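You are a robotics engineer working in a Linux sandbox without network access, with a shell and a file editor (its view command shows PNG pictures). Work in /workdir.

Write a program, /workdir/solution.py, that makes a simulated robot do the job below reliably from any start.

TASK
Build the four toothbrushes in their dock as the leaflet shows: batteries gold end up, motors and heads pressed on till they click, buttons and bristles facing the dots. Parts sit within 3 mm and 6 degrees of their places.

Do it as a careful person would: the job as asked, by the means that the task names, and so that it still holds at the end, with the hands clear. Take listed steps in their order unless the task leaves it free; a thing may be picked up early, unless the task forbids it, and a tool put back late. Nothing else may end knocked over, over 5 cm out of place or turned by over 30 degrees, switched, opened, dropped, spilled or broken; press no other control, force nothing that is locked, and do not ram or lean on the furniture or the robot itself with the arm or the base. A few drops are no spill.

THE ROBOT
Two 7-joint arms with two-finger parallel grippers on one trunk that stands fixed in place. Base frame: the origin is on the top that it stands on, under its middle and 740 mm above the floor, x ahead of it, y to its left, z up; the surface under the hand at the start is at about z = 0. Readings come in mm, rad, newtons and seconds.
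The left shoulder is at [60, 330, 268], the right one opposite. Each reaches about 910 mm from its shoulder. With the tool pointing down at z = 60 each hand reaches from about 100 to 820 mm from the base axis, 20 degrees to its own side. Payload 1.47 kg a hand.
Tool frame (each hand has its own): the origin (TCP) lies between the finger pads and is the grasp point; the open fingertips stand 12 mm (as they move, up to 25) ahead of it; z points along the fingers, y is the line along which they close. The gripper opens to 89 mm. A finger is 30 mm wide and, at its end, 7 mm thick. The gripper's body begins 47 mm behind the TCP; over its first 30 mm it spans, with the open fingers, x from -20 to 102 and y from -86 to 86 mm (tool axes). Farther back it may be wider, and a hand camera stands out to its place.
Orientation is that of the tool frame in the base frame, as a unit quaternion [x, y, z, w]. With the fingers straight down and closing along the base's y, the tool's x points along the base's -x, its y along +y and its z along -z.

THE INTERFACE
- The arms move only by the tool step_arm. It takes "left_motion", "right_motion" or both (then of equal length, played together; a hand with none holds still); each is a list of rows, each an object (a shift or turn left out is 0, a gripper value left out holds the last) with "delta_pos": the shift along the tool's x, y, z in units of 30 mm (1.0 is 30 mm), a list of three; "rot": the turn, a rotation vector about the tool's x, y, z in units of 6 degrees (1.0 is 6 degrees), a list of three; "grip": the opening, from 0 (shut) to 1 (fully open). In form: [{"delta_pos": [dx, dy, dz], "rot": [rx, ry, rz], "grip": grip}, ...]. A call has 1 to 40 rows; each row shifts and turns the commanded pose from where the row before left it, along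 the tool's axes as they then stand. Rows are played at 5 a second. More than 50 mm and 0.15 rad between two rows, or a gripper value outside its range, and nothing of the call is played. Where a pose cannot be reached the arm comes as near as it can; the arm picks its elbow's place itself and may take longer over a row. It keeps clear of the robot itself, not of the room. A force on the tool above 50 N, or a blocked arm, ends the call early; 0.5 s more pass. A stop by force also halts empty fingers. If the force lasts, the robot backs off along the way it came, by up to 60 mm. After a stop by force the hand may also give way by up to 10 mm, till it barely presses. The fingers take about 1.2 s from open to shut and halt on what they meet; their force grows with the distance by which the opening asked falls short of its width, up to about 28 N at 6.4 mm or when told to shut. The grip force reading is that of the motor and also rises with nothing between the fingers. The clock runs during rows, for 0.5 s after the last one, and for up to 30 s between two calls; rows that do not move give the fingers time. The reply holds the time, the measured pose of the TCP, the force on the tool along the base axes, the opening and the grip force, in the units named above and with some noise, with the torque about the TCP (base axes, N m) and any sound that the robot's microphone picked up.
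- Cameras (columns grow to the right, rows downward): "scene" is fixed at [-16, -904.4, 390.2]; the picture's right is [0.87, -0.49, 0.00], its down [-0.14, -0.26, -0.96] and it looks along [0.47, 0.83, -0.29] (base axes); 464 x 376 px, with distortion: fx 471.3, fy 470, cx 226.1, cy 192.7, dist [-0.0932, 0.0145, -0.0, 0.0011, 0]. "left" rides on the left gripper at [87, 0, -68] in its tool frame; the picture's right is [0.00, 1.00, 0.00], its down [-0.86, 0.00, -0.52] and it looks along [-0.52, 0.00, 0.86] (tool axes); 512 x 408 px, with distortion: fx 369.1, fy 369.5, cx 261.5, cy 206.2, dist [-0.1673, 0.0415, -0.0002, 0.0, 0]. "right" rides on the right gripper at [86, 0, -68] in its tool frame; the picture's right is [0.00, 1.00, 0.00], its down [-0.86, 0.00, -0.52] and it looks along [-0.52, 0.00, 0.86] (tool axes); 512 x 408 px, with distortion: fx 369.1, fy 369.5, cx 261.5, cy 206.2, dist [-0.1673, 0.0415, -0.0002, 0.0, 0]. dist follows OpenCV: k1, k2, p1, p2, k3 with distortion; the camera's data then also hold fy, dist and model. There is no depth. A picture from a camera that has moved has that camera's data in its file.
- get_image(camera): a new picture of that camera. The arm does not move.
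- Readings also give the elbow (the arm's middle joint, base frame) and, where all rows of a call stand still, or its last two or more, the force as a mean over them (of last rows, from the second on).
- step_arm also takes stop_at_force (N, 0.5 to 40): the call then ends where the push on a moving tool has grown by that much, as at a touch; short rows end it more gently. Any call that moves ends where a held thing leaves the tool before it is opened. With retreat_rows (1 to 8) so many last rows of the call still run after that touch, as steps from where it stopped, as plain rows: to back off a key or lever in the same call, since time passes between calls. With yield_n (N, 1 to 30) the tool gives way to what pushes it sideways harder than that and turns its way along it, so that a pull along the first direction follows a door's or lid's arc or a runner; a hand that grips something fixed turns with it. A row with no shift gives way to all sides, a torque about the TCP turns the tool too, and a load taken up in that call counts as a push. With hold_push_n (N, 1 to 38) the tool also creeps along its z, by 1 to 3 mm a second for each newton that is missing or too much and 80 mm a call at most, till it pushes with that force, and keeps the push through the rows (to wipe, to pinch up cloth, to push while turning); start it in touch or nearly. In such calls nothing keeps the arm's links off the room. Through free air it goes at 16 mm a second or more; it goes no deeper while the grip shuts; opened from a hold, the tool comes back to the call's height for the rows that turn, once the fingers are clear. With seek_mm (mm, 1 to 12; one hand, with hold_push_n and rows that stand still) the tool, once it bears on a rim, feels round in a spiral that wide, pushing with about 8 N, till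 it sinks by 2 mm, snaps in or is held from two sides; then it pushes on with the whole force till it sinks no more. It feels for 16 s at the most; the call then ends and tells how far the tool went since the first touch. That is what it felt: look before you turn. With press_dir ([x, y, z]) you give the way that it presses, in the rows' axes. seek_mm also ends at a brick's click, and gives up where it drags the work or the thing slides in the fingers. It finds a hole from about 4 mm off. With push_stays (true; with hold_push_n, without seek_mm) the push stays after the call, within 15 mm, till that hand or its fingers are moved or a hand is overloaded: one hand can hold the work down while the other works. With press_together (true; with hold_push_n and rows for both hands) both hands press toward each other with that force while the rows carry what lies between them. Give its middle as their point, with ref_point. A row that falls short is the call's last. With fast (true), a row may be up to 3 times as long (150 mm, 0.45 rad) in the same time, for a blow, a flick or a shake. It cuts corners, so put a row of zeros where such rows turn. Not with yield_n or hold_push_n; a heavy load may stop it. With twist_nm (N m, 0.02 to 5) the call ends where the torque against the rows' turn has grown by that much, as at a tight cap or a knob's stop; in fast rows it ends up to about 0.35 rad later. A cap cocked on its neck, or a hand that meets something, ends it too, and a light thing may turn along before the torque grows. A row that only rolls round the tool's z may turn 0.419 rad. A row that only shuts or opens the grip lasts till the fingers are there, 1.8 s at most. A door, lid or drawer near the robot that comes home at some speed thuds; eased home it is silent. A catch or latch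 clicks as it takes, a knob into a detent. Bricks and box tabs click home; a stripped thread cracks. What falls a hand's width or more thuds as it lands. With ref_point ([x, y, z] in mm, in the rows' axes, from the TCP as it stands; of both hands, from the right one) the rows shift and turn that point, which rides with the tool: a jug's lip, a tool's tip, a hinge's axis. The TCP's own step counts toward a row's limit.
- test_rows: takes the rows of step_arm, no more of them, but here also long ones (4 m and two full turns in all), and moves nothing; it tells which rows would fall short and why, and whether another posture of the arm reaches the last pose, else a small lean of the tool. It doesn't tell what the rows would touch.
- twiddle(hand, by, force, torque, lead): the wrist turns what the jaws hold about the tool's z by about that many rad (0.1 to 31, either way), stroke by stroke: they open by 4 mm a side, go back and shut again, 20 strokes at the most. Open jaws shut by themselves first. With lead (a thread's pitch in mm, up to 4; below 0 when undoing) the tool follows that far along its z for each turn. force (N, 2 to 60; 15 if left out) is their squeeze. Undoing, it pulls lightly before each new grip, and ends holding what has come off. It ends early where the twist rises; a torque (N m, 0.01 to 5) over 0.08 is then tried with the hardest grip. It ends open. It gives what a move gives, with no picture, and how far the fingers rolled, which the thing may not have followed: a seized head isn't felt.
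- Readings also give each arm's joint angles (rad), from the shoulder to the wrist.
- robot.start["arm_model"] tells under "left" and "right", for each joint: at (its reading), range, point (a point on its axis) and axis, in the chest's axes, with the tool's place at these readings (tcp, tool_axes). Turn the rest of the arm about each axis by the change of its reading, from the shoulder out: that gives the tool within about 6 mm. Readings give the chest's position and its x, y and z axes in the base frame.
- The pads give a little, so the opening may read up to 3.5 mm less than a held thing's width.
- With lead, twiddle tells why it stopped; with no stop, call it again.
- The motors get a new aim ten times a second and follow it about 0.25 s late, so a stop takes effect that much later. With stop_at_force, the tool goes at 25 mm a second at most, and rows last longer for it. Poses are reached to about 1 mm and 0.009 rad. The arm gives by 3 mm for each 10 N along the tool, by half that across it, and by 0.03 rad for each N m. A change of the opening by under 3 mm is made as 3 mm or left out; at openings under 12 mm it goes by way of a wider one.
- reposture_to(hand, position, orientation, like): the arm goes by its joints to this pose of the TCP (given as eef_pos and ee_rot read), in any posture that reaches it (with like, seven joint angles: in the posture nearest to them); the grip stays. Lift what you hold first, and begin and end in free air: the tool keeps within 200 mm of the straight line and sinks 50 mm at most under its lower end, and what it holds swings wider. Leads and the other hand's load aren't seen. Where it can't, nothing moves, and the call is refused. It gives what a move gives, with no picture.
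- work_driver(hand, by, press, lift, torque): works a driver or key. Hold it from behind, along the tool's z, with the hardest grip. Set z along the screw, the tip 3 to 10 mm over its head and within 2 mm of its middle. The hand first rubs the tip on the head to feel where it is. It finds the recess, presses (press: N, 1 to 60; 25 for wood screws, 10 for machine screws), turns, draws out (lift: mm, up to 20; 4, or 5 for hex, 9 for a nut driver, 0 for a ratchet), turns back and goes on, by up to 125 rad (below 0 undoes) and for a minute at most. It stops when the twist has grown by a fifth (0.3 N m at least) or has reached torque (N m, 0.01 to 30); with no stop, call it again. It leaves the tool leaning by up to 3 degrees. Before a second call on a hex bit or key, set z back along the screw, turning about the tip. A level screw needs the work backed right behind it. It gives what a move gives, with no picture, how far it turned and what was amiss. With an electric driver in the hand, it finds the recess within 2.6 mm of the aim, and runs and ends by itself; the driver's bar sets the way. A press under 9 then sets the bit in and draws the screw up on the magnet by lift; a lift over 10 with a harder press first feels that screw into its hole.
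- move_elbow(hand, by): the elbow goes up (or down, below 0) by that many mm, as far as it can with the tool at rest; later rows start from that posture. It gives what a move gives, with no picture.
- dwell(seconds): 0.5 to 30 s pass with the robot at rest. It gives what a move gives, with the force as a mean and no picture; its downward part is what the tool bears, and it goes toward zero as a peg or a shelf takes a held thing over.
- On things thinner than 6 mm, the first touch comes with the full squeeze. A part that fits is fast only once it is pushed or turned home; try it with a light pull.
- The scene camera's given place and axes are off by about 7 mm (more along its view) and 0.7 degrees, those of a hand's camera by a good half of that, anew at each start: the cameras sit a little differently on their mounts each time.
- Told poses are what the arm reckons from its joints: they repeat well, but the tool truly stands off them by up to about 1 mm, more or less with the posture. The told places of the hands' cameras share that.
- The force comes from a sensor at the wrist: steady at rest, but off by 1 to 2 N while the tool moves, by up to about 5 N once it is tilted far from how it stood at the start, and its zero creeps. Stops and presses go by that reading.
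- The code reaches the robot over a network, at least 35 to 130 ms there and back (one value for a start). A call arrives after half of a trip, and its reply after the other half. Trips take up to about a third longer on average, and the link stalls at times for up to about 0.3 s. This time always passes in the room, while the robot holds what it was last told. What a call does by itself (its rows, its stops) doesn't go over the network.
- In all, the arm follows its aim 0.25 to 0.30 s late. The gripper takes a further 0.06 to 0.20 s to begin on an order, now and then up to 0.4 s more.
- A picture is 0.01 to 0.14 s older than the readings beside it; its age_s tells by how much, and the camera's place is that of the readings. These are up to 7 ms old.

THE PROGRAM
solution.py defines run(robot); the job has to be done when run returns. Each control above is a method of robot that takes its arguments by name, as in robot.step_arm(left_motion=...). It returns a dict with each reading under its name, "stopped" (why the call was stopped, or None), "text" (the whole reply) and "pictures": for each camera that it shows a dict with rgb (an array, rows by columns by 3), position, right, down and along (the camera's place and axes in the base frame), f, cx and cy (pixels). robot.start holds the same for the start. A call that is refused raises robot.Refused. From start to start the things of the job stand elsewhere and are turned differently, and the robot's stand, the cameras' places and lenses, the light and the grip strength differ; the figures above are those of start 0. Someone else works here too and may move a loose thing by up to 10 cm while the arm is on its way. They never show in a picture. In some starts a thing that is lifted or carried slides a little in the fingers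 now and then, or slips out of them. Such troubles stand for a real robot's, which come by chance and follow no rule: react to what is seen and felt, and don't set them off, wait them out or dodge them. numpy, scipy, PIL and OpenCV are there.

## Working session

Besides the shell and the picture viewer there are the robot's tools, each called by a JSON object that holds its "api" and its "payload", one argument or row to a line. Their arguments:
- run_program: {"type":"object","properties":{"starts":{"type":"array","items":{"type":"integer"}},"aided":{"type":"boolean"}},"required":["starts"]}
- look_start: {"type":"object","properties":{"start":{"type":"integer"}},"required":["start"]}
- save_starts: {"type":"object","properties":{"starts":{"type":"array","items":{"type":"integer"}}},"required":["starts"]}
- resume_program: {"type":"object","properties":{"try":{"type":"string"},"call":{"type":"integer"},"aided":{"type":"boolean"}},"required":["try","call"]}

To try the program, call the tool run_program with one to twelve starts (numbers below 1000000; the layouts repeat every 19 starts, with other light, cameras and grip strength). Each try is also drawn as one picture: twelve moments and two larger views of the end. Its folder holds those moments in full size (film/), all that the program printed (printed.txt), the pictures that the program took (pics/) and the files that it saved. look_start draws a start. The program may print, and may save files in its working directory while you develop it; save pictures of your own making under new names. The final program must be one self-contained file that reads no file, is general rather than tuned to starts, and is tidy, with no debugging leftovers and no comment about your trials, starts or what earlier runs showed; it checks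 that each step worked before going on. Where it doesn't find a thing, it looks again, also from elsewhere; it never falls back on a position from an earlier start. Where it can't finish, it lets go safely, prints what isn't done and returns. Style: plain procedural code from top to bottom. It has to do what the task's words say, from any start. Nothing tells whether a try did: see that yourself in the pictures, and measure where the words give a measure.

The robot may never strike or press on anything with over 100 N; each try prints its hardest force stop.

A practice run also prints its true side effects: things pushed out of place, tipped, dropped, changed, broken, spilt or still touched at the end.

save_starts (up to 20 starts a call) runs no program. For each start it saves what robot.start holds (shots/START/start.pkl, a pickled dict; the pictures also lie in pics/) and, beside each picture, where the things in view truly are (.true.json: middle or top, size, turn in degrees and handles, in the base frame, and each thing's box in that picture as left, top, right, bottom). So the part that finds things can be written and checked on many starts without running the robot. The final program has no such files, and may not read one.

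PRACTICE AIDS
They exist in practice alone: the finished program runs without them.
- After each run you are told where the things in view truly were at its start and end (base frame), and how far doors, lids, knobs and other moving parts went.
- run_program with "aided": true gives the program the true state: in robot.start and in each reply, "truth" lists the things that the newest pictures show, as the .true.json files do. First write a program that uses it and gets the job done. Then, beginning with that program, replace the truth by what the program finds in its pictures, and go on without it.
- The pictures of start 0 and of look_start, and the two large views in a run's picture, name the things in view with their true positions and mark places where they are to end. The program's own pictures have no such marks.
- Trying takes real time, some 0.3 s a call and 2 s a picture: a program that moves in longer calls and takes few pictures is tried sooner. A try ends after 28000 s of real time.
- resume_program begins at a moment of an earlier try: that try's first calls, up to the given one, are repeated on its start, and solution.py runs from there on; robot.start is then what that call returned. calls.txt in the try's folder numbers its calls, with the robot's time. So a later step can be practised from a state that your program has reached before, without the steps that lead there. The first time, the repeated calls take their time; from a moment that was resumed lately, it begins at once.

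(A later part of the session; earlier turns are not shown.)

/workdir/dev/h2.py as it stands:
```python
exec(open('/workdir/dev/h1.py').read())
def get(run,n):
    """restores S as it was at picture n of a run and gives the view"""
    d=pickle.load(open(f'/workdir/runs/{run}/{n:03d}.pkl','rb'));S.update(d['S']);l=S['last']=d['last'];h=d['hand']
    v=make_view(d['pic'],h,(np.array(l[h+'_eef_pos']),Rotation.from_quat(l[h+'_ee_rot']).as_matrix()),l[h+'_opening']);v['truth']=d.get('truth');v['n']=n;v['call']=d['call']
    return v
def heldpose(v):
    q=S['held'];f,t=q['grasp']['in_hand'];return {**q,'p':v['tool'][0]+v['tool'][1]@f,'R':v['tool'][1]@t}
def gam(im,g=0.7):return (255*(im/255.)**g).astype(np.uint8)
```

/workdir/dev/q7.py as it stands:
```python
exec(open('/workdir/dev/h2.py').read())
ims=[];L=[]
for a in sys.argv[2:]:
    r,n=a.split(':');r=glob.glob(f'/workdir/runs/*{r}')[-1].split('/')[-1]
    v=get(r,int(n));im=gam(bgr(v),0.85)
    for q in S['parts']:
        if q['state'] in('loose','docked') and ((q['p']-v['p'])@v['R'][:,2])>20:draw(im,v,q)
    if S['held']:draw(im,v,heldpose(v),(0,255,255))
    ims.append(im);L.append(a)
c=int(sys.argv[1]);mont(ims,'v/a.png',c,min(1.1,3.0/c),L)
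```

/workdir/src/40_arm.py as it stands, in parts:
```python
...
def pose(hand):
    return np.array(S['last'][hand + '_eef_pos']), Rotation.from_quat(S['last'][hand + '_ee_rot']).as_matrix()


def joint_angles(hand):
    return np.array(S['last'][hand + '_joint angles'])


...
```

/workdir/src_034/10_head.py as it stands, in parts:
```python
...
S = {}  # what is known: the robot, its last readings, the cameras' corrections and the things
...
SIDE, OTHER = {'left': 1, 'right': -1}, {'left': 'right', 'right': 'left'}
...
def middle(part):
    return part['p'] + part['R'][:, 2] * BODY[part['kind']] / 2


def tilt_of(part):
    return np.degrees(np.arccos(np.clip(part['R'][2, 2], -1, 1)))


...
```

{"api": "run_program", "payload": {
  "starts": [114,115,117,118],
  "aided": true
}}

```text
start 114: the program ran to its end; ended at 3579 s after 2445 calls; force stops 0; side effects: none; picture: runs/036_start114/film.png
truly, at the start (base frame, mm): blue brush handle middle [473.0, 361.0, 51.0], turned 11.0 degrees; toothbrush battery middle [276.0, 158.0, 37.0], turned -45.0 degrees; yellow name ring middle [234.0, -310.0, 17.0], turned 173.0 degrees; pink brush handle middle [509.0, -49.0, 51.0], turned 148.0 degrees; toothbrush battery middle [313.0, 249.0, 37.0], turned -119.0 degrees; green name ring middle [305.0, -305.0, 17.0], turned 94.0 degrees; orange brush handle middle [368.0, 240.0, 51.0], turned 146.0 degrees; toothbrush battery middle [317.0, 284.0, 37.0], turned -90.0 degrees; purple name ring middle [211.0, -157.0, 17.0], turned 160.0 degrees; teal brush handle middle [353.0, 321.0, 51.0], turned -176.0 degrees; toothbrush battery middle [245.0, 164.0, 37.0], turned 81.0 degrees; red name ring middle [235.0, -234.0, 17.0], turned 25.0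 degrees; blue brush motor middle [483.0, -279.0, 25.0], turned 50.0 degrees; blue brush head middle [360.0, -344.0, 50.0], turned -90.0 degrees; pink brush motor middle [434.0, -418.0, 25.0], turned 159.0 degrees; pink brush head middle [360.0, -220.0, 50.0], turned -90.0 degrees
truly, at the end (base frame, mm): blue brush handle middle [330.0, 61.0, 59.0], turned 43.0 degrees; yellow name ring middle [330.0, 60.0, 149.0], turned -179.0 degrees; pink brush handle middle [330.0, 1.0, 59.0], turned 145.0 degrees; green name ring middle [329.0, 0.0, 149.0], turned 89.0 degrees; orange brush handle middle [330.0, -60.0, 59.0], turned 145.0 degrees; teal brush handle middle [330.0, -119.0, 59.0], turned 180.0 degrees; red name ring middle [330.0, -120.0, 149.0], turned -56.0 degrees; blue brush motor middle [330.0, 61.0, 135.0], turned -89.0 degrees; blue brush head middle [328.0, 60.0, 192.0], turned -89.0 degrees; pink brush motor middle [330.0, 1.0, 135.0], turned -91.0 degrees; pink brush head middle [327.0, 1.0, 192.0], turned -90.0 degrees; orange brush motor middle [330.0, -60.0, 135.0], turned -89.0 degrees; orange brush head middle [360.0, -406.0, 50.0], turned -90.0 degrees; teal brush motor middle [330.0, -119.0, 135.0], turned -90.0 degrees; teal brush head middle [328.0, -119.0, 192.0], turned -89.0 degrees
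Setback: the blue handle slipped out of the fingers
Setback: the gold battery slipped out of the fingers
Setback: the orange motor slipped out of the fingers
Setback: the purple ring slipped out of the fingers
Setback: the red ring slipped out of the fingers
Setback: there is no way to grip the purple ring
Setback: there is no way to grip the purple ring
Setback: there is no way to grip the purple ring
Setback: there is no way to grip the purple ring
Setback: there is no way to grip the purple ring
Setback: there is no way to grip the purple ring
Setback: the pink head slipped out of the fingers
Setback: the pink head could not be set down for a better grip
Setback: the pink head is not where it was
Not done: purple ring of brush 3, orange head of brush 3

start 115: the program ran to its end; ended at 3334 s after 2406 calls; force stops 0; side effects: none; picture: runs/036_start115/film.png
truly, at the start (base frame, mm): blue brush handle middle [368.0, 361.0, 51.0], turned -169.0 degrees; toothbrush battery middle [317.0, 260.0, 37.0], turned -90.0 degrees; yellow name ring middle [195.0, -278.0, 5.0], turned -80.0 degrees; pink brush handle middle [550.0, 102.0, 35.0], turned -64.0 degrees; toothbrush battery middle [264.0, 259.0, 37.0], turned -121.0 degrees; green name ring middle [211.0, -196.0, 17.0], turned -75.0 degrees; orange brush handle middle [494.0, 399.0, 51.0], turned -174.0 degrees; toothbrush battery middle [305.0, 417.0, 37.0], turned 103.0 degrees; purple name ring middle [223.0, -144.0, 17.0], turned 101.0 degrees; teal brush handle middle [344.0, 303.0, 51.0], turned -40.0 degrees; toothbrush battery middle [311.0, 497.0, 25.0], turned -165.0 degrees; red name ring middle [242.0, -30.0, 17.0], turned 103.0 degrees; blue brush motor middle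 [513.0, -90.0, 24.0], turned -166.0 degrees; blue brush head middle [360.0, -244.0, 50.0], turned -90.0 degrees; pink brush motor middle [394.0, -311.0, 24.0], turned 136.0 degrees; pink brush head middle [360.0, -120.0, 50.0], turned -90.0 degrees
truly, at the end (base frame, mm): blue brush handle middle [330.0, 160.0, 59.0], turned 175.0 degrees; yellow name ring middle [330.0, 160.0, 149.0], turned 179.0 degrees; pink brush handle middle [330.0, 100.0, 59.0], turned -12.0 degrees; green name ring middle [329.0, 100.0, 149.0], turned 75.0 degrees; orange brush handle middle [330.0, 40.0, 59.0], turned -177.0 degrees; purple name ring middle [330.0, 41.0, 149.0], turned -141.0 degrees; teal brush handle middle [331.0, -19.0, 59.0], turned -40.0 degrees; red name ring middle [331.0, -19.0, 149.0], turned 102.0 degrees; blue brush motor middle [330.0, 160.0, 135.0], turned -90.0 degrees; blue brush head middle [328.0, 160.0, 192.0], turned -90.0 degrees; pink brush motor middle [330.0, 100.0, 135.0], turned -89.0 degrees; pink brush head middle [327.0, 100.0, 192.0], turned -91.0 degrees; orange brush motor middle [330.0, 40.0, 135.0], turned -89.0 degrees; orange brush head middle [328.0, 40.0, 192.0], turned -90.0 degrees; teal brush motor middle [331.0, -19.0, 135.0], turned -90.0 degrees; teal brush head middle [328.0, -19.0, 192.0], turned -91.0 degrees
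Setback: the pink handle slipped out of the fingers
Setback: the gold battery slipped out of the fingers
Setback: the pink motor is not where it was
Setback: the teal motor slipped out of the fingers
Setback: the green ring slipped out of the fingers
Setback: the purple ring slipped out of the fingers
Setback: the blue head slipped out of the fingers
Setback: the orange head slipped out of the fingers
Setback: there is no way to grip the blue head
Setback: the fingers missed the blue head
All four toothbrushes are built.

start 117: the program ran to its end; ended at 5969 s after 4070 calls; force stops 0; side effects: none; picture: runs/036_start117/film.png
truly, at the start (base frame, mm): blue brush handle middle [451.0, 418.0, 51.0], turned -165.0 degrees; toothbrush battery middle [199.0, 210.0, 25.0], turned -94.0 degrees; yellow name ring middle [239.0, -322.0, 17.0], turned -178.0 degrees; pink brush handle middle [410.0, 34.0, 51.0], turned 1.0 degrees; toothbrush battery middle [308.0, 423.0, 37.0], turned 75.0 degrees; green name ring middle [327.0, -384.0, 17.0], turned -4.0 degrees; orange brush handle middle [497.0, 286.0, 51.0], turned 178.0 degrees; toothbrush battery middle [309.0, 362.0, 37.0], turned 97.0 degrees; purple name ring middle [314.0, -224.0, 17.0], turned 77.0 degrees; teal brush handle middle [353.0, 310.0, 51.0], turned 167.0 degrees; toothbrush battery middle [303.0, 231.0, 37.0], turned 62.0 degrees; red name ring middle [236.0, -100.0, 17.0], turned -54.0 degrees; blue brush motor middle [452.0, -124.0, 25.0], turned -177.0 degrees; blue brush head middle [360.0, -294.0, 50.0], turned -90.0 degrees; pink brush motor middle [466.0, -265.0, 25.0], turned 118.0 degrees; pink brush head middle [360.0, -170.0, 50.0], turned -90.0 degrees
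truly, at the end (base frame, mm): blue brush handle middle [330.0, 110.0, 59.0], turned -10.0 degrees; pink brush handle middle [330.0, 50.0, 59.0], turned 1.0 degrees; green name ring middle [330.0, 50.0, 149.0], turned 90.0 degrees; orange brush handle middle [330.0, -10.0, 59.0], turned 178.0 degrees; purple name ring middle [330.0, -10.0, 149.0], turned 77.0 degrees; teal brush handle middle [330.0, -70.0, 59.0], turned 165.0 degrees; red name ring middle [330.0, -70.0, 149.0], turned -156.0 degrees; blue brush motor middle [330.0, 110.0, 135.0], turned -91.0 degrees; blue brush head middle [360.0, -294.0, 50.0], turned -90.0 degrees; pink brush motor middle [330.0, 50.0, 135.0], turned -89.0 degrees; pink brush head middle [399.0, 15.0, 19.0], turned 140.0 degrees; orange brush motor middle [330.0, -10.0, 135.0], turned -89.0 degrees; orange brush head middle [328.0, -10.0, 192.0], turned -91.0 degrees; teal brush motor middle [330.0, -70.0, 135.0], turned -90.0 degrees; teal brush head middle [328.0, -70.0, 192.0], turned -91.0 degrees
Setback: the blue handle slipped out of the fingers
Setback: the blue handle slipped out of the fingers
Setback: the gold battery slipped out of the fingers
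Setback: the gold battery is not where it was
Setback: the gold battery slipped out of the fingers
Setback: the blue motor is not where it was
Setback: the teal motor slipped out of the fingers
Setback: the yellow ring slipped out of the fingers
Setback: the red ring slipped out of the fingers
Setback: there is no way to grip the yellow ring
Setback: there is no way to grip the yellow ring
Setback: there is no way to grip the yellow ring
Setback: there is no way to grip the yellow ring
Setback: there is no way to grip the yellow ring
Setback: there is no way to grip the yellow ring
Setback: the pink head slipped out of the fingers
Setback: the pink head was not found
Setback: the pink head was not found
Setback: the pink head was not found
Setback: the pink head was not found
Setback: the pink head was not found
Setback: the pink head was not found
Not done: yellow ring of brush 1, blue head of brush 1, pink head of brush 2

start 118: the program ran to its end; ended at 5512 s after 3709 calls; force stops 0; side effects: none; picture: runs/036_start118/film.png
truly, at the start (base frame, mm): blue brush handle middle [402.0, 222.0, 51.0], turned -141.0 degrees; toothbrush battery middle [234.0, 71.0, 37.0], turned -40.0 degrees; yellow name ring middle [247.0, -542.0, 17.0], turned -80.0 degrees; pink brush handle middle [478.0, 55.0, 51.0], turned -11.0 degrees; toothbrush battery middle [317.0, 122.0, 37.0], turned -90.0 degrees; green name ring middle [313.0, -405.0, 17.0], turned 75.0 degrees; orange brush handle middle [352.0, 64.0, 51.0], turned 165.0 degrees; toothbrush battery middle [279.0, 54.0, 37.0], turned 44.0 degrees; purple name ring middle [234.0, -346.0, 17.0], turned 123.0 degrees; teal brush handle middle [502.0, 248.0, 51.0], turned 69.0 degrees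; toothbrush battery middle [317.0, 246.0, 37.0], turned -90.0 degrees; red name ring middle [306.0, -280.0, 17.0], turned -100.0 degrees; blue brush motor middle [480.0, -272.0, 24.0], turned -131.0 degrees; blue brush head middle [360.0, -444.0, 50.0], turned -90.0 degrees; pink brush motor middle [463.0, -566.0, 16.0], turned -15.0 degrees; pink brush head middle [360.0, -320.0, 50.0], turned -90.0 degrees
truly, at the end (base frame, mm): blue brush handle middle [356.0, -35.0, 87.0], turned -146.0 degrees; yellow name ring middle [247.0, -542.0, 17.0], turned -80.0 degrees; pink brush handle middle [331.0, -100.0, 59.0], turned -10.0 degrees; toothbrush battery middle [328.0, 93.0, 25.0], turned -2.0 degrees; green name ring middle [313.0, -405.0, 17.0], turned 75.0 degrees; orange brush handle middle [330.0, -159.0, 59.0], turned 165.0 degrees; toothbrush battery middle [326.0, -36.0, 45.0], turned 47.0 degrees; purple name ring middle [330.0, -159.0, 149.0], turned 121.0 degrees; teal brush handle middle [330.0, -221.0, 59.0], turned 71.0 degrees; red name ring middle [320.0, -243.0, 53.0], turned -28.0 degrees; blue brush motor middle [336.0, -63.0, 85.0], turned -102.0 degrees; blue brush head middle [360.0, -444.0, 50.0], turned -90.0 degrees; pink brush motor middle [462.0, -566.0, 16.0], turned -17.0 degrees; pink brush head middle [360.0, -320.0, 50.0], turned -90.0 degrees; orange brush motor middle [330.0, -159.0, 135.0], turned -89.0 degrees; orange brush head middle [328.0, -159.0, 192.0], turned -89.0 degrees
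Setback: the blue handle slipped out of the fingers
Setback: the gold battery does not sit in its place
Setback: the gold battery slipped out of the fingers
Setback: the gold battery was not found
Setback: the gold battery was not found
Setback: the right arm was stopped on its way
Setback: the right arm was stopped on its way
Setback: the gold battery was not found
Setback: the gold battery was not found
Setback: the gold battery was not found
Setback: the blue motor is not yet clicked on facing its dot
Setback: the blue motor does not sit in its place
Setback: the blue motor does not sit in its place
Setback: the blue motor is not where it was
Setback: the blue motor is not where it was
Setback: the blue motor is not where it was
Setback: the blue motor is not where it was
Setback: the red ring slipped out of the fingers
Setback: the fingers missed the red ring
Setback: the fingers missed the red ring
Setback: the fingers missed the red ring
Setback: the fingers missed the red ring
Setback: the fingers missed the red ring
Setback: the fingers missed the red ring
Setback: the orange head slipped out of the fingers
Not done: blue motor of brush 1, yellow ring of brush 1, blue head of brush 1, gold battery of brush 2, pink motor of brush 2, green ring of brush 2, pink head of brush 2, red ring of brush 4, teal head of brush 4
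```

```bash
cd /workdir; for s in 114 115 117 118; do echo == $s; grep -E "FAULT|CRASH|END" runs/036_start$s/log.txt | cut -c1-150; done; grep -nE "purple ring" runs/036_start114/log.txt | cut -c1-190 | head -14; grep -nE "yellow ring" runs/036_start117/log.txt | cut -c1-190 | head -14
```

```text
== 114
[139|29]   FAULT drop blue handle [283.4 103.8 179.5]
[579|100]   FAULT drop gold battery [377.8 -24.4 212.2]
[996|159]   FAULT drop orange motor [372.  -99.7 220.1]
[1429|219]   FAULT drop purple ring [379.3 -79.3 257.8]
[1525|239]   FAULT drop red ring [ 317.2 -153.6  261.5]
[1850|293]   FAULT drop pink head [366.7  -9.1 292.4]
[2442|376] END real 2141 cpu 297 sim 3579
== 115
[186|36]   FAULT drop pink handle [329.7 138.8 179.4]
[508|89]   FAULT drop gold battery [329.3  52.6 211.2]
[994|159]   FAULT drop teal motor [328.4 -52.7 221.8]
[1399|217]   FAULT drop green ring [335.9  49.1 262.2]
[1492|237]   FAULT drop purple ring [324.   33.  258.8]
[1821|287]   FAULT drop blue head [294.2 106.9 291.2]
[1971|316]   FAULT drop orange head [349.7   6.  291.6]
[2406|390] END real 2047 cpu 268 sim 3334
== 117
[354|68]   FAULT drop blue handle [362.5 122.1 178.2]
[559|104]   FAULT drop gold battery [283.  106.4 212.1]
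[1188|204]   FAULT drop teal motor [ 379.6 -124.9  219.9]
[1511|250]   FAULT drop yellow ring [387.9  98.9 261.2]
[1693|284]   FAULT drop red ring [ 325.7 -106.1  258.9]
[1961|329]   FAULT drop pink head [347.8   5.2 291.5]
[4070|833] END real 3304 cpu 522 sim 5969
== 118
[131|29]   FAULT drop blue handle [354.8 -34.4 179.3]
[417|81]   FAULT drop gold battery [288.9 -58.2 211.2]
[3300|687]   FAULT drop red ring [ 330.1 -242.7  258.6]
[3579|731]   FAULT drop orange head [ 290.6 -212.2  290.4]
[3689|754] END real 3151 cpu 607 sim 5512
427:[1399|214] > install purple ring
428:[1399|214]  > inspect purple ring
429:[1411|217]   refine purple ring (view,view,view) -> None score 0.59 mid [ 210.7 -157.9   16.4] tilt 0 head 0 T[0.3 0.9 0.6] tilt 0 yaw 160.0
430:[1418|218]   refine purple ring (view) 1 -> None score 0.59 mid [ 210.6 -158.    16.4] tilt 0 head 0 T[0.4 1.  0.6] tilt 0 yaw 160.0
431:[1418|218]   shows purple ring (view) -> 0.42 
433:[1423|218]  pick purple ring -> True right in_hand [ 0.   0.  25.6] axis [  0.    0.  -57.3] cost 0.5 R(yaw 75.0 pitch 0.0) op 19.7
434:[1423|218]  > insert purple ring
435:[1428|219]   fit_held purple ring view -> None d [0.  0.2 0. ] foot [ 0.   0.  25.6] T[0.6 0.4 0.4] tilt 1 yaw 88.0 vs 0
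436:[1429|219]   FAULT drop purple ring [379.3 -79.3 257.8]
441:[1432|219]   TROUBLE insert the purple ring slipped out of the fingers
442:[1432|219]  TROUBLE install the purple ring slipped out of the fingers
443:[1432|219] > recover purple ring
445:[1436|220]   seated purple ring [-0.3  0.  -5.2] 0.39 0.0
447:[1439|221]   seated purple ring [ 0.3 -0.  -3.4] 0.3 0.0
4:[105|25]  find_parts (view,view,view,view) (blue handle,gold battery,blue motor,yellow ring) -> None ha:56 ba:35 mo:61 ri:71 he:36 ha:62 ba:40 mo:49 ri:67 he:35 ha:58 ba:42 mo:24 ri:66 he:
23:[177|42]   find_parts (view,view,view,view) (blue handle,gold battery,blue motor,yellow ring) -> None ha:61 ba:29 mo:59 ri:63 he:34 ha:57 ba:33 mo:47 ri:65 he:28 ha:56 ba:42 mo:47 ri:61 h
112:[410|83]   find_parts (view,view,view,view) (blue handle,gold battery,blue motor,yellow ring) -> None ha:66 ba:38 mo:58 ri:60 he:34 ba:43 mo:51 ri:64 he:28 ba:39 mo:32 ri:60 he:29 ba:25 
176:[613|119]   find_parts (view,view,view,view) (blue motor,yellow ring,blue head,gold battery) -> None mo:58 ri:61 he:34 ba:41 mo:47 ri:65 he:27 ba:27 mo:30 ri:58 he:27 ba:39 mo:59 ri:67 h
201:[713|140]   find_parts (view,view,view,view) (blue motor,yellow ring,blue head,gold battery) -> None mo:59 ri:70 he:31 ba:34 mo:49 ri:66 he:29 ba:30 mo:30 ri:63 he:30 ba:36 mo:59 ri:67 h
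368:[1246|219]   find_parts (view,view,view,view) (blue motor,yellow ring,blue head,green ring) -> None mo:60 ri:57 he:31 ri:68 he:29 ri:62 he:31 mo:56 ri:58 he:30
438:[1470|246] > install yellow ring
439:[1470|246]  > inspect yellow ring
440:[1485|248]   refine yellow ring (view,view) -> None score 0.54 mid [ 239.3 -321.4   16.5] tilt 0 head 0 T[-0.3 -0.6  0.5] tilt 0 yaw -178.0
441:[1495|249]   refine yellow ring (view) 1 -> None score 0.54 mid [ 239.3 -321.8   16.5] tilt 0 head 0 T[-0.3 -0.2  0.5] tilt 0 yaw -178.0
442:[1495|249]   shows yellow ring (view) -> 0.57 
444:[1503|249]  pick yellow ring -> True right in_hand [-5.2  0.  28.4] axis [ 14.8   0.  -55.3] cost 1.7 R(yaw 0.0 pitch 15.0) op 19.5
445:[1503|249]  > insert yellow ring
446:[1510|250]   fit_held yellow ring view -> None d [-0.  0. -0.] foot [-5.2  0.  28.4] T[ 0.7 -0.6  0.3] tilt 1 yaw -179.0 vs 0
```

```bash
cd /workdir; awk '/FAULT drop blue handle/{f=1} f' runs/036_start118/log.txt | grep -v SHORT | cut -c1-200 | head -75
```

```text
[131|29]   FAULT drop blue handle [354.8 -34.4 179.3]
[132|29]     OPENING 24.0 -> 37.2 0.0
[134|29]      OPENING 37.2 -> 0.0 22.1
[134|29]   close_on left 0 -> True 0.0
[134|29]   TROUBLE insert the blue handle slipped out of the fingers
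[134|29]  TROUBLE install the blue handle slipped out of the fingers
[134|29] > recover blue handle
[141|30]   fit_dock (view) -> True 
[141|30]   seated blue handle [-0.1  0.  -1. ] 0.3 0.29
[141|30]   bore_shows blue handle (view) -> 0.02 
[141|30]  is_seated blue handle -> True  T[27.8  4.9 28. ] tilt 0 yaw -149.0 OFF
[141|30] > install pink handle
[141|30]  > inspect pink handle
[150|33]   refine pink handle (view,view,view) -> None score 0.54 mid [476.6  54.3  51. ] tilt 0 head 0 T[1.4 0.7 0. ] tilt 0 yaw -11.0
[150|33]   bore_shows pink handle (view,view,view) -> 0.74 
[150|33]   bore_shows pink handle (view,view,view) -> 0.00 
[155|34]   refine pink handle (view) 1 -> None score 0.54 mid [476.3  54.8  50.9] tilt 0 head 0 T[1.7 0.2 0.1] tilt 0 yaw -11.0
[155|34]   shows pink handle (view) -> 0.41 
[162|34]   close_on left 25 -> True 24.8
[163|34]  pick pink handle -> True left in_hand [ 0.   0.  70.5] axis [  0.    0.  -57.3] cost 0.0 R(yaw 0.0 pitch 0.0) op 24.8
[163|34]  > insert pink handle
[170|35]   fit_held pink handle view -> None d [0. 0. 0.] foot [ 0.   0.  70.5] T[1.8 0.9 0. ] tilt 0 yaw -10.0 vs 0
[170|35]   fit_dock (view) -> True 
[170|35]   fit_target pink handle view -> ([ 328.6 -100.2    0. ],True) 
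[177|36]   fit_held pink handle view -> None d [0.  0.1 0. ] foot [ 0.   0.  70.5] T[1.7 0.7 0.2] tilt 0 yaw -10.0 vs 0
[177|36]   fit_target pink handle view -> ([ 328.6 -100.3    0. ],True) 
[179|36]     stop [328.9, -100.8, 90.7] [0.4, -0.6, 0.0]  []
[181|36]  let_go pink handle docked -> None [ 328.9 -100.8   20.2] tilt 0.0
[188|37]   fit_dock (view) -> True 
[188|37]   seated pink handle [-0.  -0.4 -0.3] 0.66 0.96
[188|37]   bore_shows pink handle (view) -> 0.12 
[188|37]  is_seated pink handle -> True  T[2.3 0.6 0. ] tilt 0 yaw -10.0
[188|37] > install orange handle
[188|37]  > inspect orange handle
[197|40]   refine orange handle (view,view,view) -> None score 0.67 mid [350.6  63.4  51. ] tilt 0 head 0 T[1.4 0.6 0. ] tilt 0 yaw 165.0
[197|40]   bore_shows orange handle (view,view,view) -> 0.91 
[197|40]   bore_shows orange handle (view,view,view) -> 0.00 
[202|41]   refine orange handle (view) 1 -> None score 0.67 mid [351.2  63.7  51. ] tilt 0 head 0 T[0.8 0.3 0. ] tilt 0 yaw 165.0
[202|41]   shows orange handle (view) -> 0.50 
[205|41]   close_on left 25 -> True 24.8
[206|41]  pick orange handle -> True left in_hand [ 0.   0.  70.1] axis [  0.    0.  -57.3] cost 0.0 R(yaw 0.0 pitch 0.0) op 24.8
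[206|41]  > insert orange handle
[213|42]   fit_held orange handle view -> None d [-0.   0.1  0. ] foot [ 0.   0.  70.1] T[0.7 0.2 0. ] tilt 0 yaw 165.0 vs 0
[213|42]   fit_dock (view) -> True 
[213|42]   fit_target orange handle view -> ([ 328.6 -160.     0. ],True) 
[216|43]   fit_held orange handle view -> None d [-0.   0.1  0. ] foot [ 0.   0.  70.1] T[ 1.4  0.3 -0.5] tilt 0 yaw 165.0 vs 0
[216|43]   fit_target orange handle view -> ([ 328.7 -160.2    0. ],True) 
[222|43]     stop [328.5, -160.7, 90.5] [0.7, -0.6, 0.4]  []
[224|43]  let_go orange handle docked -> None [ 327.9 -160.6   20.4] tilt 0.5
[231|44]   fit_dock (view) -> True 
[231|44]   seated orange handle [-0.1 -0.3 -1.3] 0.8 1.0
[231|44]   bore_shows orange handle (view) -> 0.11 
[231|44]  is_seated orange handle -> True  T[0.4 0.3 0. ] tilt 0 yaw 165.0
[231|44] > install teal handle
[231|44]  > inspect teal handle
[242|47]   refine teal handle (view,view,view) -> None score 0.46 mid [500.4 247.7  51. ] tilt 0 head 0 T[1.6 0.3 0. ] tilt 0 yaw 69.0
[242|47]   bore_shows teal handle (view,view,view) -> 0.84 
[242|47]   bore_shows teal handle (view,view,view) -> 0.00 
[247|48]   refine teal handle (view) 1 -> None score 0.46 mid [500.4 247.7  50.9] tilt 0 head 0 T[1.6 0.3 0.1] tilt 0 yaw 69.0
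[247|48]   shows teal handle (view) -> 0.45 
[250|48]   close_on left 25 -> True 24.0
[251|48]  pick teal handle -> True left in_hand [ 0.   0.  69.8] axis [  0.    0.  -57.3] cost 0.0 R(yaw 0.0 pitch 0.0) op 24.0
[251|48]  > insert teal handle
[259|49]   fit_held teal handle view -> None d [-0.   0.2  0. ] foot [ 0.   0.  69.8] T[ 2.2  0.2 -0.2] tilt 0 yaw 69.0 vs 0
[259|49]   fit_dock (view) -> True 
[259|49]   fit_target teal handle view -> ([ 328.6 -220.2    0. ],True) 
[262|50]   fit_held teal handle view -> None d [0.  0.2 0. ] foot [ 0.   0.  69.8] T[2.3 0.4 0. ] tilt 0 yaw 69.0 vs 0
[262|50]   fit_target teal handle view -> ([ 328.5 -220.3    0. ],True) 
[264|50]     stop [328.5, -220.5, 115.9] [0.1, -0.1, 0.6]  []
[266|51]   fit_held teal handle view -> None d [0.  0.1 0. ] foot [ 0.   0.  69.8] T[ 2.2 -0.2 -0.2] tilt 1 yaw 69.0 vs 1
[269|51]     stop [328.0, -220.1, 90.0] [0.3, -0.7, 0.5]  []
[271|51]  let_go teal handle docked -> None [ 328.4 -220.8   20.2] tilt 0.7
[278|52]   fit_dock (view) -> True 
[278|52]   seated teal handle [ 0.   0.2 -0.4] 0.59 0.92
[278|52]   bore_shows teal handle (view) -> 0.42 
```

```bash
cd /workdir; f(){ grep -E "refine $2|pick $2|let_go $2|TROUBLE (pick|insert|inspect|set_down|install).*$2|fit_held $2|seated $2" runs/036_start$1/log.txt | grep -v "TROUBLE install.*\(no way\|slipped\|missed\|not where\|not found\)" | cut -c1-175 | sed -n "$3p"; }; f 114 "purple ring" 8,12; echo; f 114 "pink head" 5,60; echo; f 117 "yellow ring" 7,10
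```

```text
[1439|221]  is_seated purple ring -> False  T[  49.8  -18.1 -131.5] tilt 0 yaw 127.0 OFF
[1599|257]   refine purple ring (view,view,view) -> None score 0.55 mid [379.8 -79.9  16.5] tilt 0 head 0 T[0.2 0.9 0.5] tilt 0 yaw 127.0
[1602|257]   TROUBLE pick there is no way to grip the purple ring
[1673|267]   refine purple ring (view,view,view) -> None score 0.56 mid [379.7 -79.5  16.5] tilt 0 head 0 T[0.3 0.5 0.5] tilt 0 yaw 127.0
[1676|267]   TROUBLE pick there is no way to grip the purple ring

[1853|293]   TROUBLE insert the pink head slipped out of the fingers
[1857|294]   seated pink head [ 0.  -0.4 -0.5] 0.28 0.0
[1860|295]   seated pink head [ 0.  -0.3 -0.9] 0.14 0.0
[1860|295]  is_seated pink head -> False  T[  87.3  -11.2 -172. ] tilt 93 yaw -91.0 OFF
[1980|320]   refine pink head (view,view,view) -> None score 0.36 mid [416.6 -12.7  16.9] tilt 93 head -1 T[-1.7  0.7  1.1] tilt 93 yaw -91.0
[1991|321]   refine pink head (view) 1 -> None score 0.36 mid [416.3 -13.   16.9] tilt 92 head -1 T[-1.3  1.   1.1] tilt 93 yaw -91.0
[1999|321]  pick pink head -> False right in_hand [-61.9  -0.   19.9] axis [57.2  0.   2.9] cost 1.4 R(yaw 178.9 pitch 0.0) op 11.9
[2001|322]   fit_held pink head view -> None d [-0.   0.4 -0. ] foot [-61.9  -0.   19.9] T[-1.7  0.3  1.4] tilt 94 yaw -91.0 vs 93
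[2009|322]   let_go pink head loose -> None [ 442.1 -112.9   17.9] tilt 90.6
[2026|325]   refine pink head (view,view,view) -> None score 0.39 mid [ 441.8 -150.1   16.8] tilt 94 head -90 T[1.1 1.2 1.2] tilt 93 yaw -180.0
[2036|326]   refine pink head (view) 1 -> None score 0.39 mid [ 441.8 -150.3   16.7] tilt 95 head -90 T[1.1 1.5 1.3] tilt 93 yaw -180.0
[2040|326]  pick pink head -> False right in_hand [61.8  0.  18.5] axis [-57.2   0.    4.1] cost 1.1 R(yaw -90.2 pitch 0.0) op 11.9
[2042|327]   fit_held pink head view -> None d [-0.   0.5 -0. ] foot [61.8  0.  18.5] T[1.3 2.4 1.1] tilt 93 yaw 180.0 vs 94
[2050|327]   let_go pink head loose -> None [ 441.5 -187.5   18. ] tilt 89.8
[2070|330]   refine pink head (view,view,view) -> None score 0.39 mid [ 441.2 -150.8   17.1] tilt 94 head 90 T[ 0.8 -1.3  1. ] tilt 93 yaw 0.0
[2080|331]   refine pink head (view) 1 -> None score 0.39 mid [ 441.7 -150.6   16.9] tilt 92 head 90 T[ 0.3 -1.4  1.1] tilt 93 yaw 0.0
[2088|331]  pick pink head -> False right in_hand [-61.8  -0.   18.7] axis [57.1  0.   4.1] cost 1.1 R(yaw -90.2 pitch 0.0) op 11.9
[2090|332]   fit_held pink head view -> None d [-0.   0.2 -0. ] foot [-61.8  -0.   18.7] T[ 0.4 -1.   0.9] tilt 93 yaw 0.0 vs 94
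[2098|332]   let_go pink head loose -> None [ 441.2 -112.9   18.5] tilt 89.5
[2115|335]   refine pink head (view,view,view) -> None score 0.39 mid [ 441.5 -152.9   16.9] tilt 93 head -90 T[0.6 2.  1.1] tilt 93 yaw 180.0
[2125|336]   refine pink head (view) 1 -> None score 0.39 mid [ 441.1 -152.8   16.8] tilt 92 head -90 T[0.9 1.9 1.2] tilt 93 yaw 180.0
[2131|336]  pick pink head -> False right in_hand [-61.9   0.   20.8] axis [57.2 -0.   2.8] cost 1.1 R(yaw 89.7 pitch 0.0) op 11.9
[2133|337]   fit_held pink head view -> None d [-0.   0.1 -0. ] foot [-61.9   0.   20.8] T[0.4 2.2 1.2] tilt 93 yaw 180.0 vs 93
[2141|337]   let_go pink head loose -> None [ 441.1 -112.    17.8] tilt 90.1
[2141|337]  TROUBLE install the pink head could not be set down for a better grip
[2158|340]   refine pink head (view,view,view) -> None score 0.39 mid [ 441.2 -149.6   17.4] tilt 93 head -90 T[0.8 1.7 0.7] tilt 93 yaw -180.0
[2168|341]   refine pink head (view) 1 -> None score 0.39 mid [ 441.3 -149.6   17. ] tilt 95 head -90 T[0.7 1.8 1. ] tilt 93 yaw -180.0
[2176|341]  pick pink head -> False right in_hand [61.9 -0.  19.4] axis [-57.2   0.    3.4] cost 1.1 R(yaw -89.5 pitch 0.0) op 11.9
[2178|342]   fit_held pink head view -> None d [-0.1  0.3 -0. ] foot [61.9 -0.  19.4] T[0.5 1.7 0.2] tilt 93 yaw -179.0 vs 93
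[2186|342]   let_go pink head loose -> None [ 442.  -188.4   18.2] tilt 90.2
[2206|345]   refine pink head (view,view,view) -> None score 0.38 mid [ 441.9 -150.6   16.4] tilt 94 head 90 T[ 1.2 -1.6  1.6] tilt 93 yaw 0.0
[2216|346]   refine pink head (view) 1 -> None score 0.38 mid [ 441.8 -150.5   16.5] tilt 94 head 90 T[ 1.2 -1.7  1.6] tilt 93 yaw 0.0
[2220|346]  pick pink head -> False right in_hand [61.9 -0.  19.7] axis [-57.2  -0.    3.8] cost 1.2 R(yaw 90.2 pitch 0.0) op 11.9
[2222|347]   fit_held pink head view -> None d [0.1 0.2 0. ] foot [61.9 -0.  19.7] T[ 0.9 -1.9  0.9] tilt 93 yaw 0.0 vs 94
[2230|347]   let_go pink head loose -> None [ 441.4 -188.2   17.9] tilt 90.1
[2250|350]   refine pink head (view,view,view) -> None score 0.38 mid [ 440.8 -150.    17. ] tilt 94 head 90 T[ 1.2 -1.1  1. ] tilt 93 yaw 0.0
[2260|351]   refine pink head (view) 1 -> None score 0.38 mid [ 440.8 -150.    17. ] tilt 94 head 90 T[29.2 67.9  1. ] tilt 93 yaw 20.0 OFF
[2260|351]   TROUBLE pick the pink head is not where it was
[2293|357]   refine pink head (view,view,view) -> None score 0.35 mid [466.  -80.8  18.4] tilt 90 head 115 T[ 2.2 -2.   1.6] tilt 93 yaw 20.0 OFF
[2303|358]   refine pink head (view) 1 -> None score 0.35 mid [466.3 -80.8  18.3] tilt 90 head 114 T[ 1.8 -2.   1.7] tilt 93 yaw 20.0 OFF
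[2311|358]  pick pink head -> False right in_hand [37.6  4.5 49.2] axis [-49.5  -0.  -28.8] cost 5.8 R(yaw 113.8 pitch 30.0) op 11.9
[2313|359]   fit_held pink head view -> None d [-0.  -0.1 -0. ] foot [37.6  4.5 49.2] T[ 4.  -1.5  1.2] tilt 93 yaw 23.0 OFF vs 90
[2322|359]   let_go pink head loose -> None [ 442.1 -310.3   14.7] tilt 0.0
[2346|365]   refine pink head (view,view,view) -> None score 0.27 mid [ 488.5 -307.    19. ] tilt 89 head -1 T[-0.6  0.   0. ] tilt 85 yaw 92.0
[2356|366]   refine pink head (view) 1 -> None score 0.27 mid [ 488.8 -306.6   18.9] tilt 89 head -1 T[-0.9 -0.4  0.1] tilt 85 yaw 92.0
[2364|366]  pick pink head -> False right in_hand [59.2 -4.5 55.8] axis [-49.1   0.  -29.5] cost 5.8 R(yaw -1.3 pitch 30.0) op 11.9
[2366|367]   fit_held pink head view -> None d [-0.  -0.2 -0. ] foot [59.2 -4.5 55.8] T[-1.7  1.5  0.5] tilt 87 yaw 88.0 vs 89
[2375|367]   let_go pink head loose -> None [ 441.9 -150.3   14.4] tilt 0.0
[2393|370]   refine pink head (view,view,view) -> None score 0.38 mid [ 437.5 -152.8   50. ] tilt 0 head 90 T[ 0.5  0.8 -0. ] tilt 0 yaw 180.0
[2400|371]   refine pink head (view) 1 -> None score 0.38 mid [ 437.7 -153.2   50. ] tilt 0 head 90 T[ 0.3  1.2 -0. ] tilt 0 yaw 180.0
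[2408|371]  pick pink head -> True right in_hand [ 0.   0.  58.3] axis [  0.    0.  -57.3] cost 0.6 R(yaw -90.2 pitch 0.0) op 11.6
[2413|372]   fit_held pink head view -> None d [-0.  -0.2 -0. ] foot [ 0.   0.  58.3] T[ 0.8 -0.6  0.1] tilt 0 yaw -90.0 vs 0
[2420|373]   fit_held pink head view -> None d [-0.  -0.3 -0. ] foot [ 0.   0.  58.3] T[ 0.3 -0.7 -0.2] tilt 0 yaw -90.0 vs 0
[2429|373]  let_go pink head docked -> None [330.3   2.4 153.8] tilt 0.5
[2434|374]   seated pink head [0.1 0.7 0.6] 0.58 0.79
[2434|374]  is_seated pink head -> True  T[-0.6  0.9  0. ] tilt 0 yaw -90.0

[1521|252]   seated yellow ring [ 0.2  0.1 -2.6] 0.24 0.0
[1521|252]  is_seated yellow ring -> False  T[  49.6  -15.7 -131.5] tilt 0 yaw 155.0 OFF
[1768|302]   refine yellow ring (view,view,view) -> None score 0.53 mid [380.2  96.9  16.5] tilt 0 head 0 T[-0.2 -1.9  0.5] tilt 0 yaw 155.0
[1771|302]   TROUBLE pick there is no way to grip the yellow ring
```

```bash
cd /workdir; awk '/FAULT drop pink head/{f=1} f' runs/036_start117/log.txt | grep -vE "SHORT|fit_dock" | cut -c1-170 | grep -nE "pink head|find_parts|survey" | head -30; echo; awk '/FAULT drop red ring/{f=1} f' runs/036_start118/log.txt | grep -vE "fit_dock" | cut -c1-170 | grep -A8 "refine red ring (view) 1" | head -24; grep -B6 -A1 "stopped on its way" runs/036_start118/log.txt | cut -c1-220 | head -24
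```

```text
1:[1961|329]   FAULT drop pink head [347.8   5.2 291.5]
6:[1964|329]   TROUBLE insert the pink head slipped out of the fingers
7:[1964|329]  TROUBLE install the pink head slipped out of the fingers
8:[1964|329] > recover pink head
9:[1968|330]   seated pink head [-0.1  0.1 -1.6] 0.13 0.0
10:[1971|331]   seated pink head [-0.2 -0.1  0.9] 0.16 0.0
11:[1971|331]  is_seated pink head -> False  T[  70.9  -35.8 -173. ] tilt 85 yaw 140.0 OFF
12:[1971|331]  > survey
14:[2018|344]   find_parts (view,view,view,view) (yellow ring,blue head,pink head,orange head) -> None ri:66 he:31 he:20 he:30 he:29
57:[2118|362] > install pink head
58:[2118|362]  > inspect pink head
59:[2151|368]   > survey
61:[2197|381]    find_parts (view,view,view,view) (yellow ring,blue head,pink head) -> None ri:66 he:33 he:20
62:[2217|384]   > survey
64:[2258|396]    find_parts (view,view,view,view) (yellow ring,blue head,pink head) -> None ri:71 he:34 he:25
65:[2281|399]   > survey
67:[2325|412]    find_parts (view,view,view,view) (yellow ring,blue head,pink head) -> None ri:71 he:32 he:20
68:[2340|415]   TROUBLE inspect the pink head was not found
69:[2340|415]  TROUBLE install the pink head was not found
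70:[2340|415] > recover pink head
71:[2347|416]   seated pink head [-0.  -0.1 -1.6] 0.12 0.0
72:[2350|417]   seated pink head [-0.2 -0.1  1.2] 0.21 0.0
73:[2350|417]  is_seated pink head -> False  T[  70.9  -35.9 -173. ] tilt 85 yaw 140.0 OFF
74:[2350|417]  > survey
76:[2395|430]   find_parts (view,view,view,view) (yellow ring,blue head,pink head) -> None ri:62 he:30 he:24
77:[2395|430] > install pink head
78:[2395|430]  > inspect pink head
79:[2418|433]   > survey
81:[2464|446]    find_parts (view,view,view,view) (yellow ring,blue head,pink head) -> None ri:70 he:33 he:20
82:[2479|449]   > survey

[3382|706]   refine red ring (view) 1 -> None score 0.42 mid [ 319.8 -243.7   52.5] tilt 0 head 0 T[0.2 0.7 0.5] tilt 0 yaw -29.0
[3382|706]   shows red ring (view) -> 0.28 
[3385|706]   close_on right 20.60 -> False 24.0
[3387|706]   TROUBLE pick the fingers missed the red ring
[3387|706]  TROUBLE install the fingers missed the red ring
[3387|706] > recover red ring
[3387|706] > install red ring
[3387|706]  > inspect red ring
[3403|709]   refine red ring (view,view,view) -> None score 0.41 mid [ 320.  -243.6   52.5] tilt 0 head 0 T[0.  0.6 0.5] tilt 0 yaw -28.0
[3411|710]   refine red ring (view) 1 -> None score 0.41 mid [ 320.1 -243.6   52.5] tilt 0 head 0 T[-0.1  0.6  0.5] tilt 0 yaw -28.0
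[3411|710]   shows red ring (view) -> 0.28 
[3414|710]   close_on right 20.60 -> False 24.0
[3416|710]   TROUBLE pick the fingers missed the red ring
[3416|710]  TROUBLE install the fingers missed the red ring
[3416|710] > recover red ring
[3416|710] > install red ring
[3416|710]  > inspect red ring
[3432|713]   refine red ring (view,view,view) -> None score 0.42 mid [ 320.  -243.2   52.5] tilt 0 head 0 T[0.  0.2 0.5] tilt 0 yaw -28.0
[3440|714]   refine red ring (view) 1 -> None score 0.42 mid [ 320.2 -243.4   52.5] tilt 0 head 0 T[-0.2  0.4  0.5] tilt 0 yaw -28.0
[3440|714]   shows red ring (view) -> 0.21 
[3447|714]   close_on right 20.60 -> False 24.0
[3449|714]   TROUBLE pick the fingers missed the red ring
[3449|714]  TROUBLE install the fingers missed the red ring
[3449|714] > recover red ring
[1386|299]   REFUSED reposture_to it found no way there; nothing moved [2.22, -0.62, 0.04, 2.68, -0.38, 1.23, -2.52] [1.65, -0.03, -0.0, 2.12, 0.09, 1.45, -1.21] [-42.3, -81.4, 205.1] [9.31, 22.98, 205.0]
[1386|299]   REFUSED reposture_to it found no way there; nothing moved [2.22, -0.62, 0.04, 2.68, -0.38, 1.23, -2.52] [2.11, -0.18, 0.0, 2.33, -0.27, 1.31, 0.81] [-42.3, -81.4, 205.1] [-58.89, -19.55, 192.73]
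[1386|299]   REFUSED reposture_to it found no way there; nothing moved [2.22, -0.62, 0.04, 2.68, -0.38, 1.23, -2.52] [1.98, -0.37, -0.0, 2.47, -0.14, 1.22, -0.61] [-42.3, -81.4, 205.1] [-38.15, -32.33, 201.79]
[1386|299]   REFUSED reposture_to it found no way there; nothing moved [2.22, -0.62, 0.04, 2.68, -0.38, 1.23, -2.52] [1.86, -0.03, 0.0, 2.15, -0.03, 1.42, -1.49] [-42.3, -81.4, 205.1] [-31.57, 9.7, 192.73]
[1389|300]   > survey
[1390|300]      stop [190.7, -55.5, 297.9] [-0.2, -1.7, -3.3] stopped (right hand): the arm was blocked (hand on the robot's body); the commanded pose is now the measured one []
[1390|300]    TROUBLE survey the right arm was stopped on its way
[1390|300]   TROUBLE inspect the right arm was stopped on its way
[1390|300]  TROUBLE install the right arm was stopped on its way
[1390|300] > recover gold battery
[1391|300]     stop [190.5, -55.3, 297.9] [-0.4, -1.5, -3.2] stopped (right hand): the arm was blocked (arm near the robot's body); the commanded pose is now the measured one []
[1391|300]   TROUBLE is_seated the right arm was stopped on its way
[1391|300]  TROUBLE recover the right arm was stopped on its way
[1391|300] > recover gold battery
```

```bash
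cd /workdir; export OMP_NUM_THREADS=1; grep -nE "^\[13[6-9][0-9]\|" runs/036_start118/log.txt | grep -v REFUSED | cut -c1-260 | head -30; grep -cE "REFUSED" runs/036_start118/log.txt; sed -n 1383,1396p runs/036_start118/calls.txt | cut -c1-200; ls runs/036_start118/film
```

```text
282:[1372|296]   > check_dock right
283:[1376|297]    fit_dock (view) -> True 
284:[1376|297]   find_parts (view,view,view,view) (blue motor,yellow ring,blue head,gold battery) -> None mo:59 ri:56 he:37 ba:16 mo:48 ri:60 he:23 mo:54 ri:44 he:30 mo:56 ri:58 he:28
285:[1376|297] > install gold battery
286:[1376|297]  > inspect gold battery
292:[1389|300]   > survey
293:[1390|300]      stop [190.7, -55.5, 297.9] [-0.2, -1.7, -3.3] stopped (right hand): the arm was blocked (hand on the robot's body); the commanded pose is now the measured one []
294:[1390|300]    TROUBLE survey the right arm was stopped on its way
295:[1390|300]   TROUBLE inspect the right arm was stopped on its way
296:[1390|300]  TROUBLE install the right arm was stopped on its way
297:[1390|300] > recover gold battery
298:[1391|300]     stop [190.5, -55.3, 297.9] [-0.4, -1.5, -3.2] stopped (right hand): the arm was blocked (arm near the robot's body); the commanded pose is now the measured one []
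299:[1391|300]   TROUBLE is_seated the right arm was stopped on its way
300:[1391|300]  TROUBLE recover the right arm was stopped on its way
301:[1391|300] > recover gold battery
302:[1399|301]   fit_dock (view) -> True 
303:[1399|301]   seated gold battery [-0.1  0.  -1.2] 0.41 0.0
20
1383 2082.7 s dwell
1384 2082.8 s get_image
1385 2084.1 s step_arm
1386 2085.4 s step_arm
1387 2090.5 s reposture_to
1388 2091.7 s dwell
1389 2091.8 s get_image
1390 2094.8 s reposture_to
1391 2095.6 s reposture_to
1392 2097.6 s reposture_to
1393 2099.5 s reposture_to
1394 2102.2 s reposture_to
1395 2103.9 s reposture_to
1396 2105.6 s reposture_to
00_0s.png
01_99s.png
02_249s.png
03_596s.png
04_908s.png
05_1381s.png
06_1891s.png
07_2718s.png
08_3179s.png
09_3924s.png
10_4578s.png
11_5512s.png
```

View /workdir/runs/036_start118/film.png

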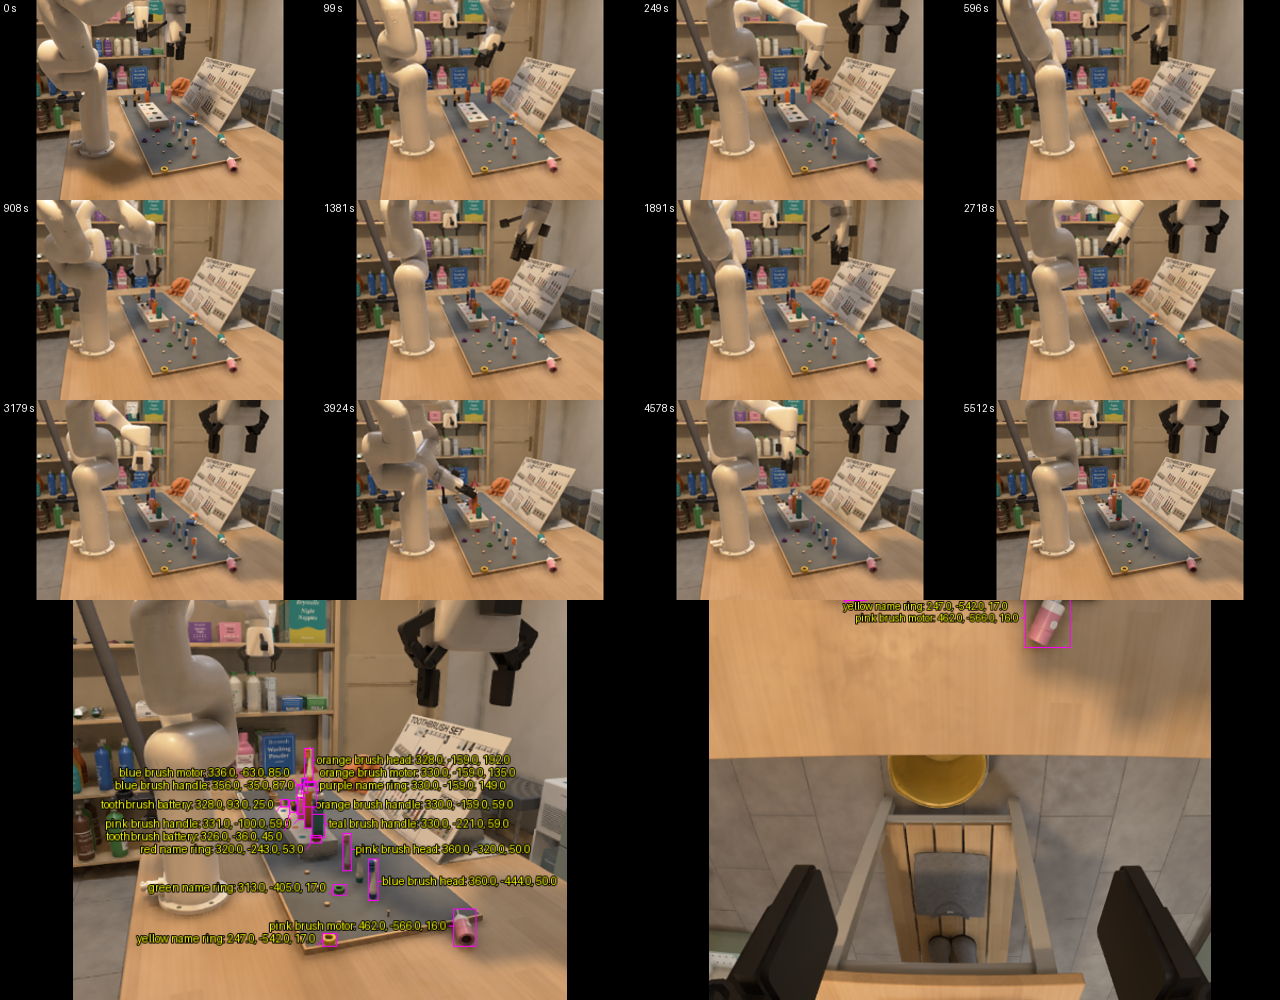

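```bash
cd /workdir; export OMP_NUM_THREADS=1; cat > /tmp/t.py <<'E'
exec(open('/workdir/dev/h2.py').read())
for n in (298,299,300):
    v=get('036_start118',n);h=v['hand'];print(n,h,v['tool'][0],v['tool'][1][:,2],v['p'],joint_angles(h),'other',pose(OTHER[h])[0])
print([ (middle(q),tilt_of(q),q['score']) for q in S['parts'] if q['kind']=='battery' and q['state']=='loose'])
print([t for t in v['truth'] or [] if 'batt' in t['name']])
E
python3 /tmp/t.py; sed -n 286,292p runs/036_start118/log.txt | cut -c1-250;  python3 dev/q7.py 3 036_start118:298 036_start118:299 036_start118:300
```

```text
298 right [ 60.8 -98.4 151.3] [-0.3   0.24 -0.92] [141.74 -58.13 208.12] [ 0.74 -1.15  0.5   3.03  0.89  1.31 -0.07] other [370.3 640.1 379.7]
299 right [-42.9 -81.5 150.6] [ 0.36  0.14 -0.92] [ -49.67 -173.14  207.43] [ 2.21 -0.52  0.04  2.77 -0.42  1.06 -2.45] other [370.2 640.1 379.7]
300 right [-69.3 -61.2 192.7] [ 0.38  0.08 -0.92] [-125.34   11.38  249.53] [ 2.19 -0.41  0.08  2.56 -0.35  1.21  0.47] other [370.2 640.1 379.7]
[(array([ 13.66, -59.94,   7.  ]), np.float64(90.0), np.float64(0.16691567657926046))]
[{'name': 'toothbrush battery', 'centre': [330.0, -160.0, 87.0], 'size': [14.0, 14.0, 50.0], 'yaw': -36.0, 'tilt': 0, 'foot_top_z': [62.0, 112.0]}, {'name': 'toothbrush battery', 'centre': [329.0, -40.0, 95.0], 'size': [14.0, 14.0, 50.0], 'yaw': -104.0, 'tilt': 0, 'foot_top_z': [70.0, 120.0]}, {'name': 'toothbrush battery', 'centre': [329.0, -41.0, 45.0], 'size': [14.0, 14.0, 50.0], 'yaw': 42.0, 'tilt': 0, 'foot_top_z': [20.0, 70.0]}, {'name': 'toothbrush battery', 'centre': [330.0, -220.0, 87.0], 'size': [14.0, 14.0, 50.0], 'yaw': -29.0, 'tilt': 0, 'foot_top_z': [62.0, 112.0]}]
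[1376|297]  > inspect gold battery
[1385|299]   REFUSED reposture_to it found no way there; nothing moved [2.22, -0.56, 0.04, 2.74, -0.4, 1.12, -2.48] [1.85, -0.28, 0.0, 2.38, -0.06, 1.25, -0.26] [-43.2, -80.7, 170.5] [-17.41, -10.12, 201.79]
[1386|299]   REFUSED reposture_to it found no way there; nothing moved [2.22, -0.62, 0.04, 2.68, -0.38, 1.23, -2.52] [1.65, -0.03, -0.0, 2.12, 0.09, 1.45, -1.21] [-42.3, -81.4, 205.1] [9.31, 22.98, 205.0]
[1386|299]   REFUSED reposture_to it found no way there; nothing moved [2.22, -0.62, 0.04, 2.68, -0.38, 1.23, -2.52] [2.11, -0.18, 0.0, 2.33, -0.27, 1.31, 0.81] [-42.3, -81.4, 205.1] [-58.89, -19.55, 192.73]
[1386|299]   REFUSED reposture_to it found no way there; nothing moved [2.22, -0.62, 0.04, 2.68, -0.38, 1.23, -2.52] [1.98, -0.37, -0.0, 2.47, -0.14, 1.22, -0.61] [-42.3, -81.4, 205.1] [-38.15, -32.33, 201.79]
[1386|299]   REFUSED reposture_to it found no way there; nothing moved [2.22, -0.62, 0.04, 2.68, -0.38, 1.23, -2.52] [1.86, -0.03, 0.0, 2.15, -0.03, 1.42, -1.49] [-42.3, -81.4, 205.1] [-31.57, 9.7, 192.73]
[1389|300]   > survey
```

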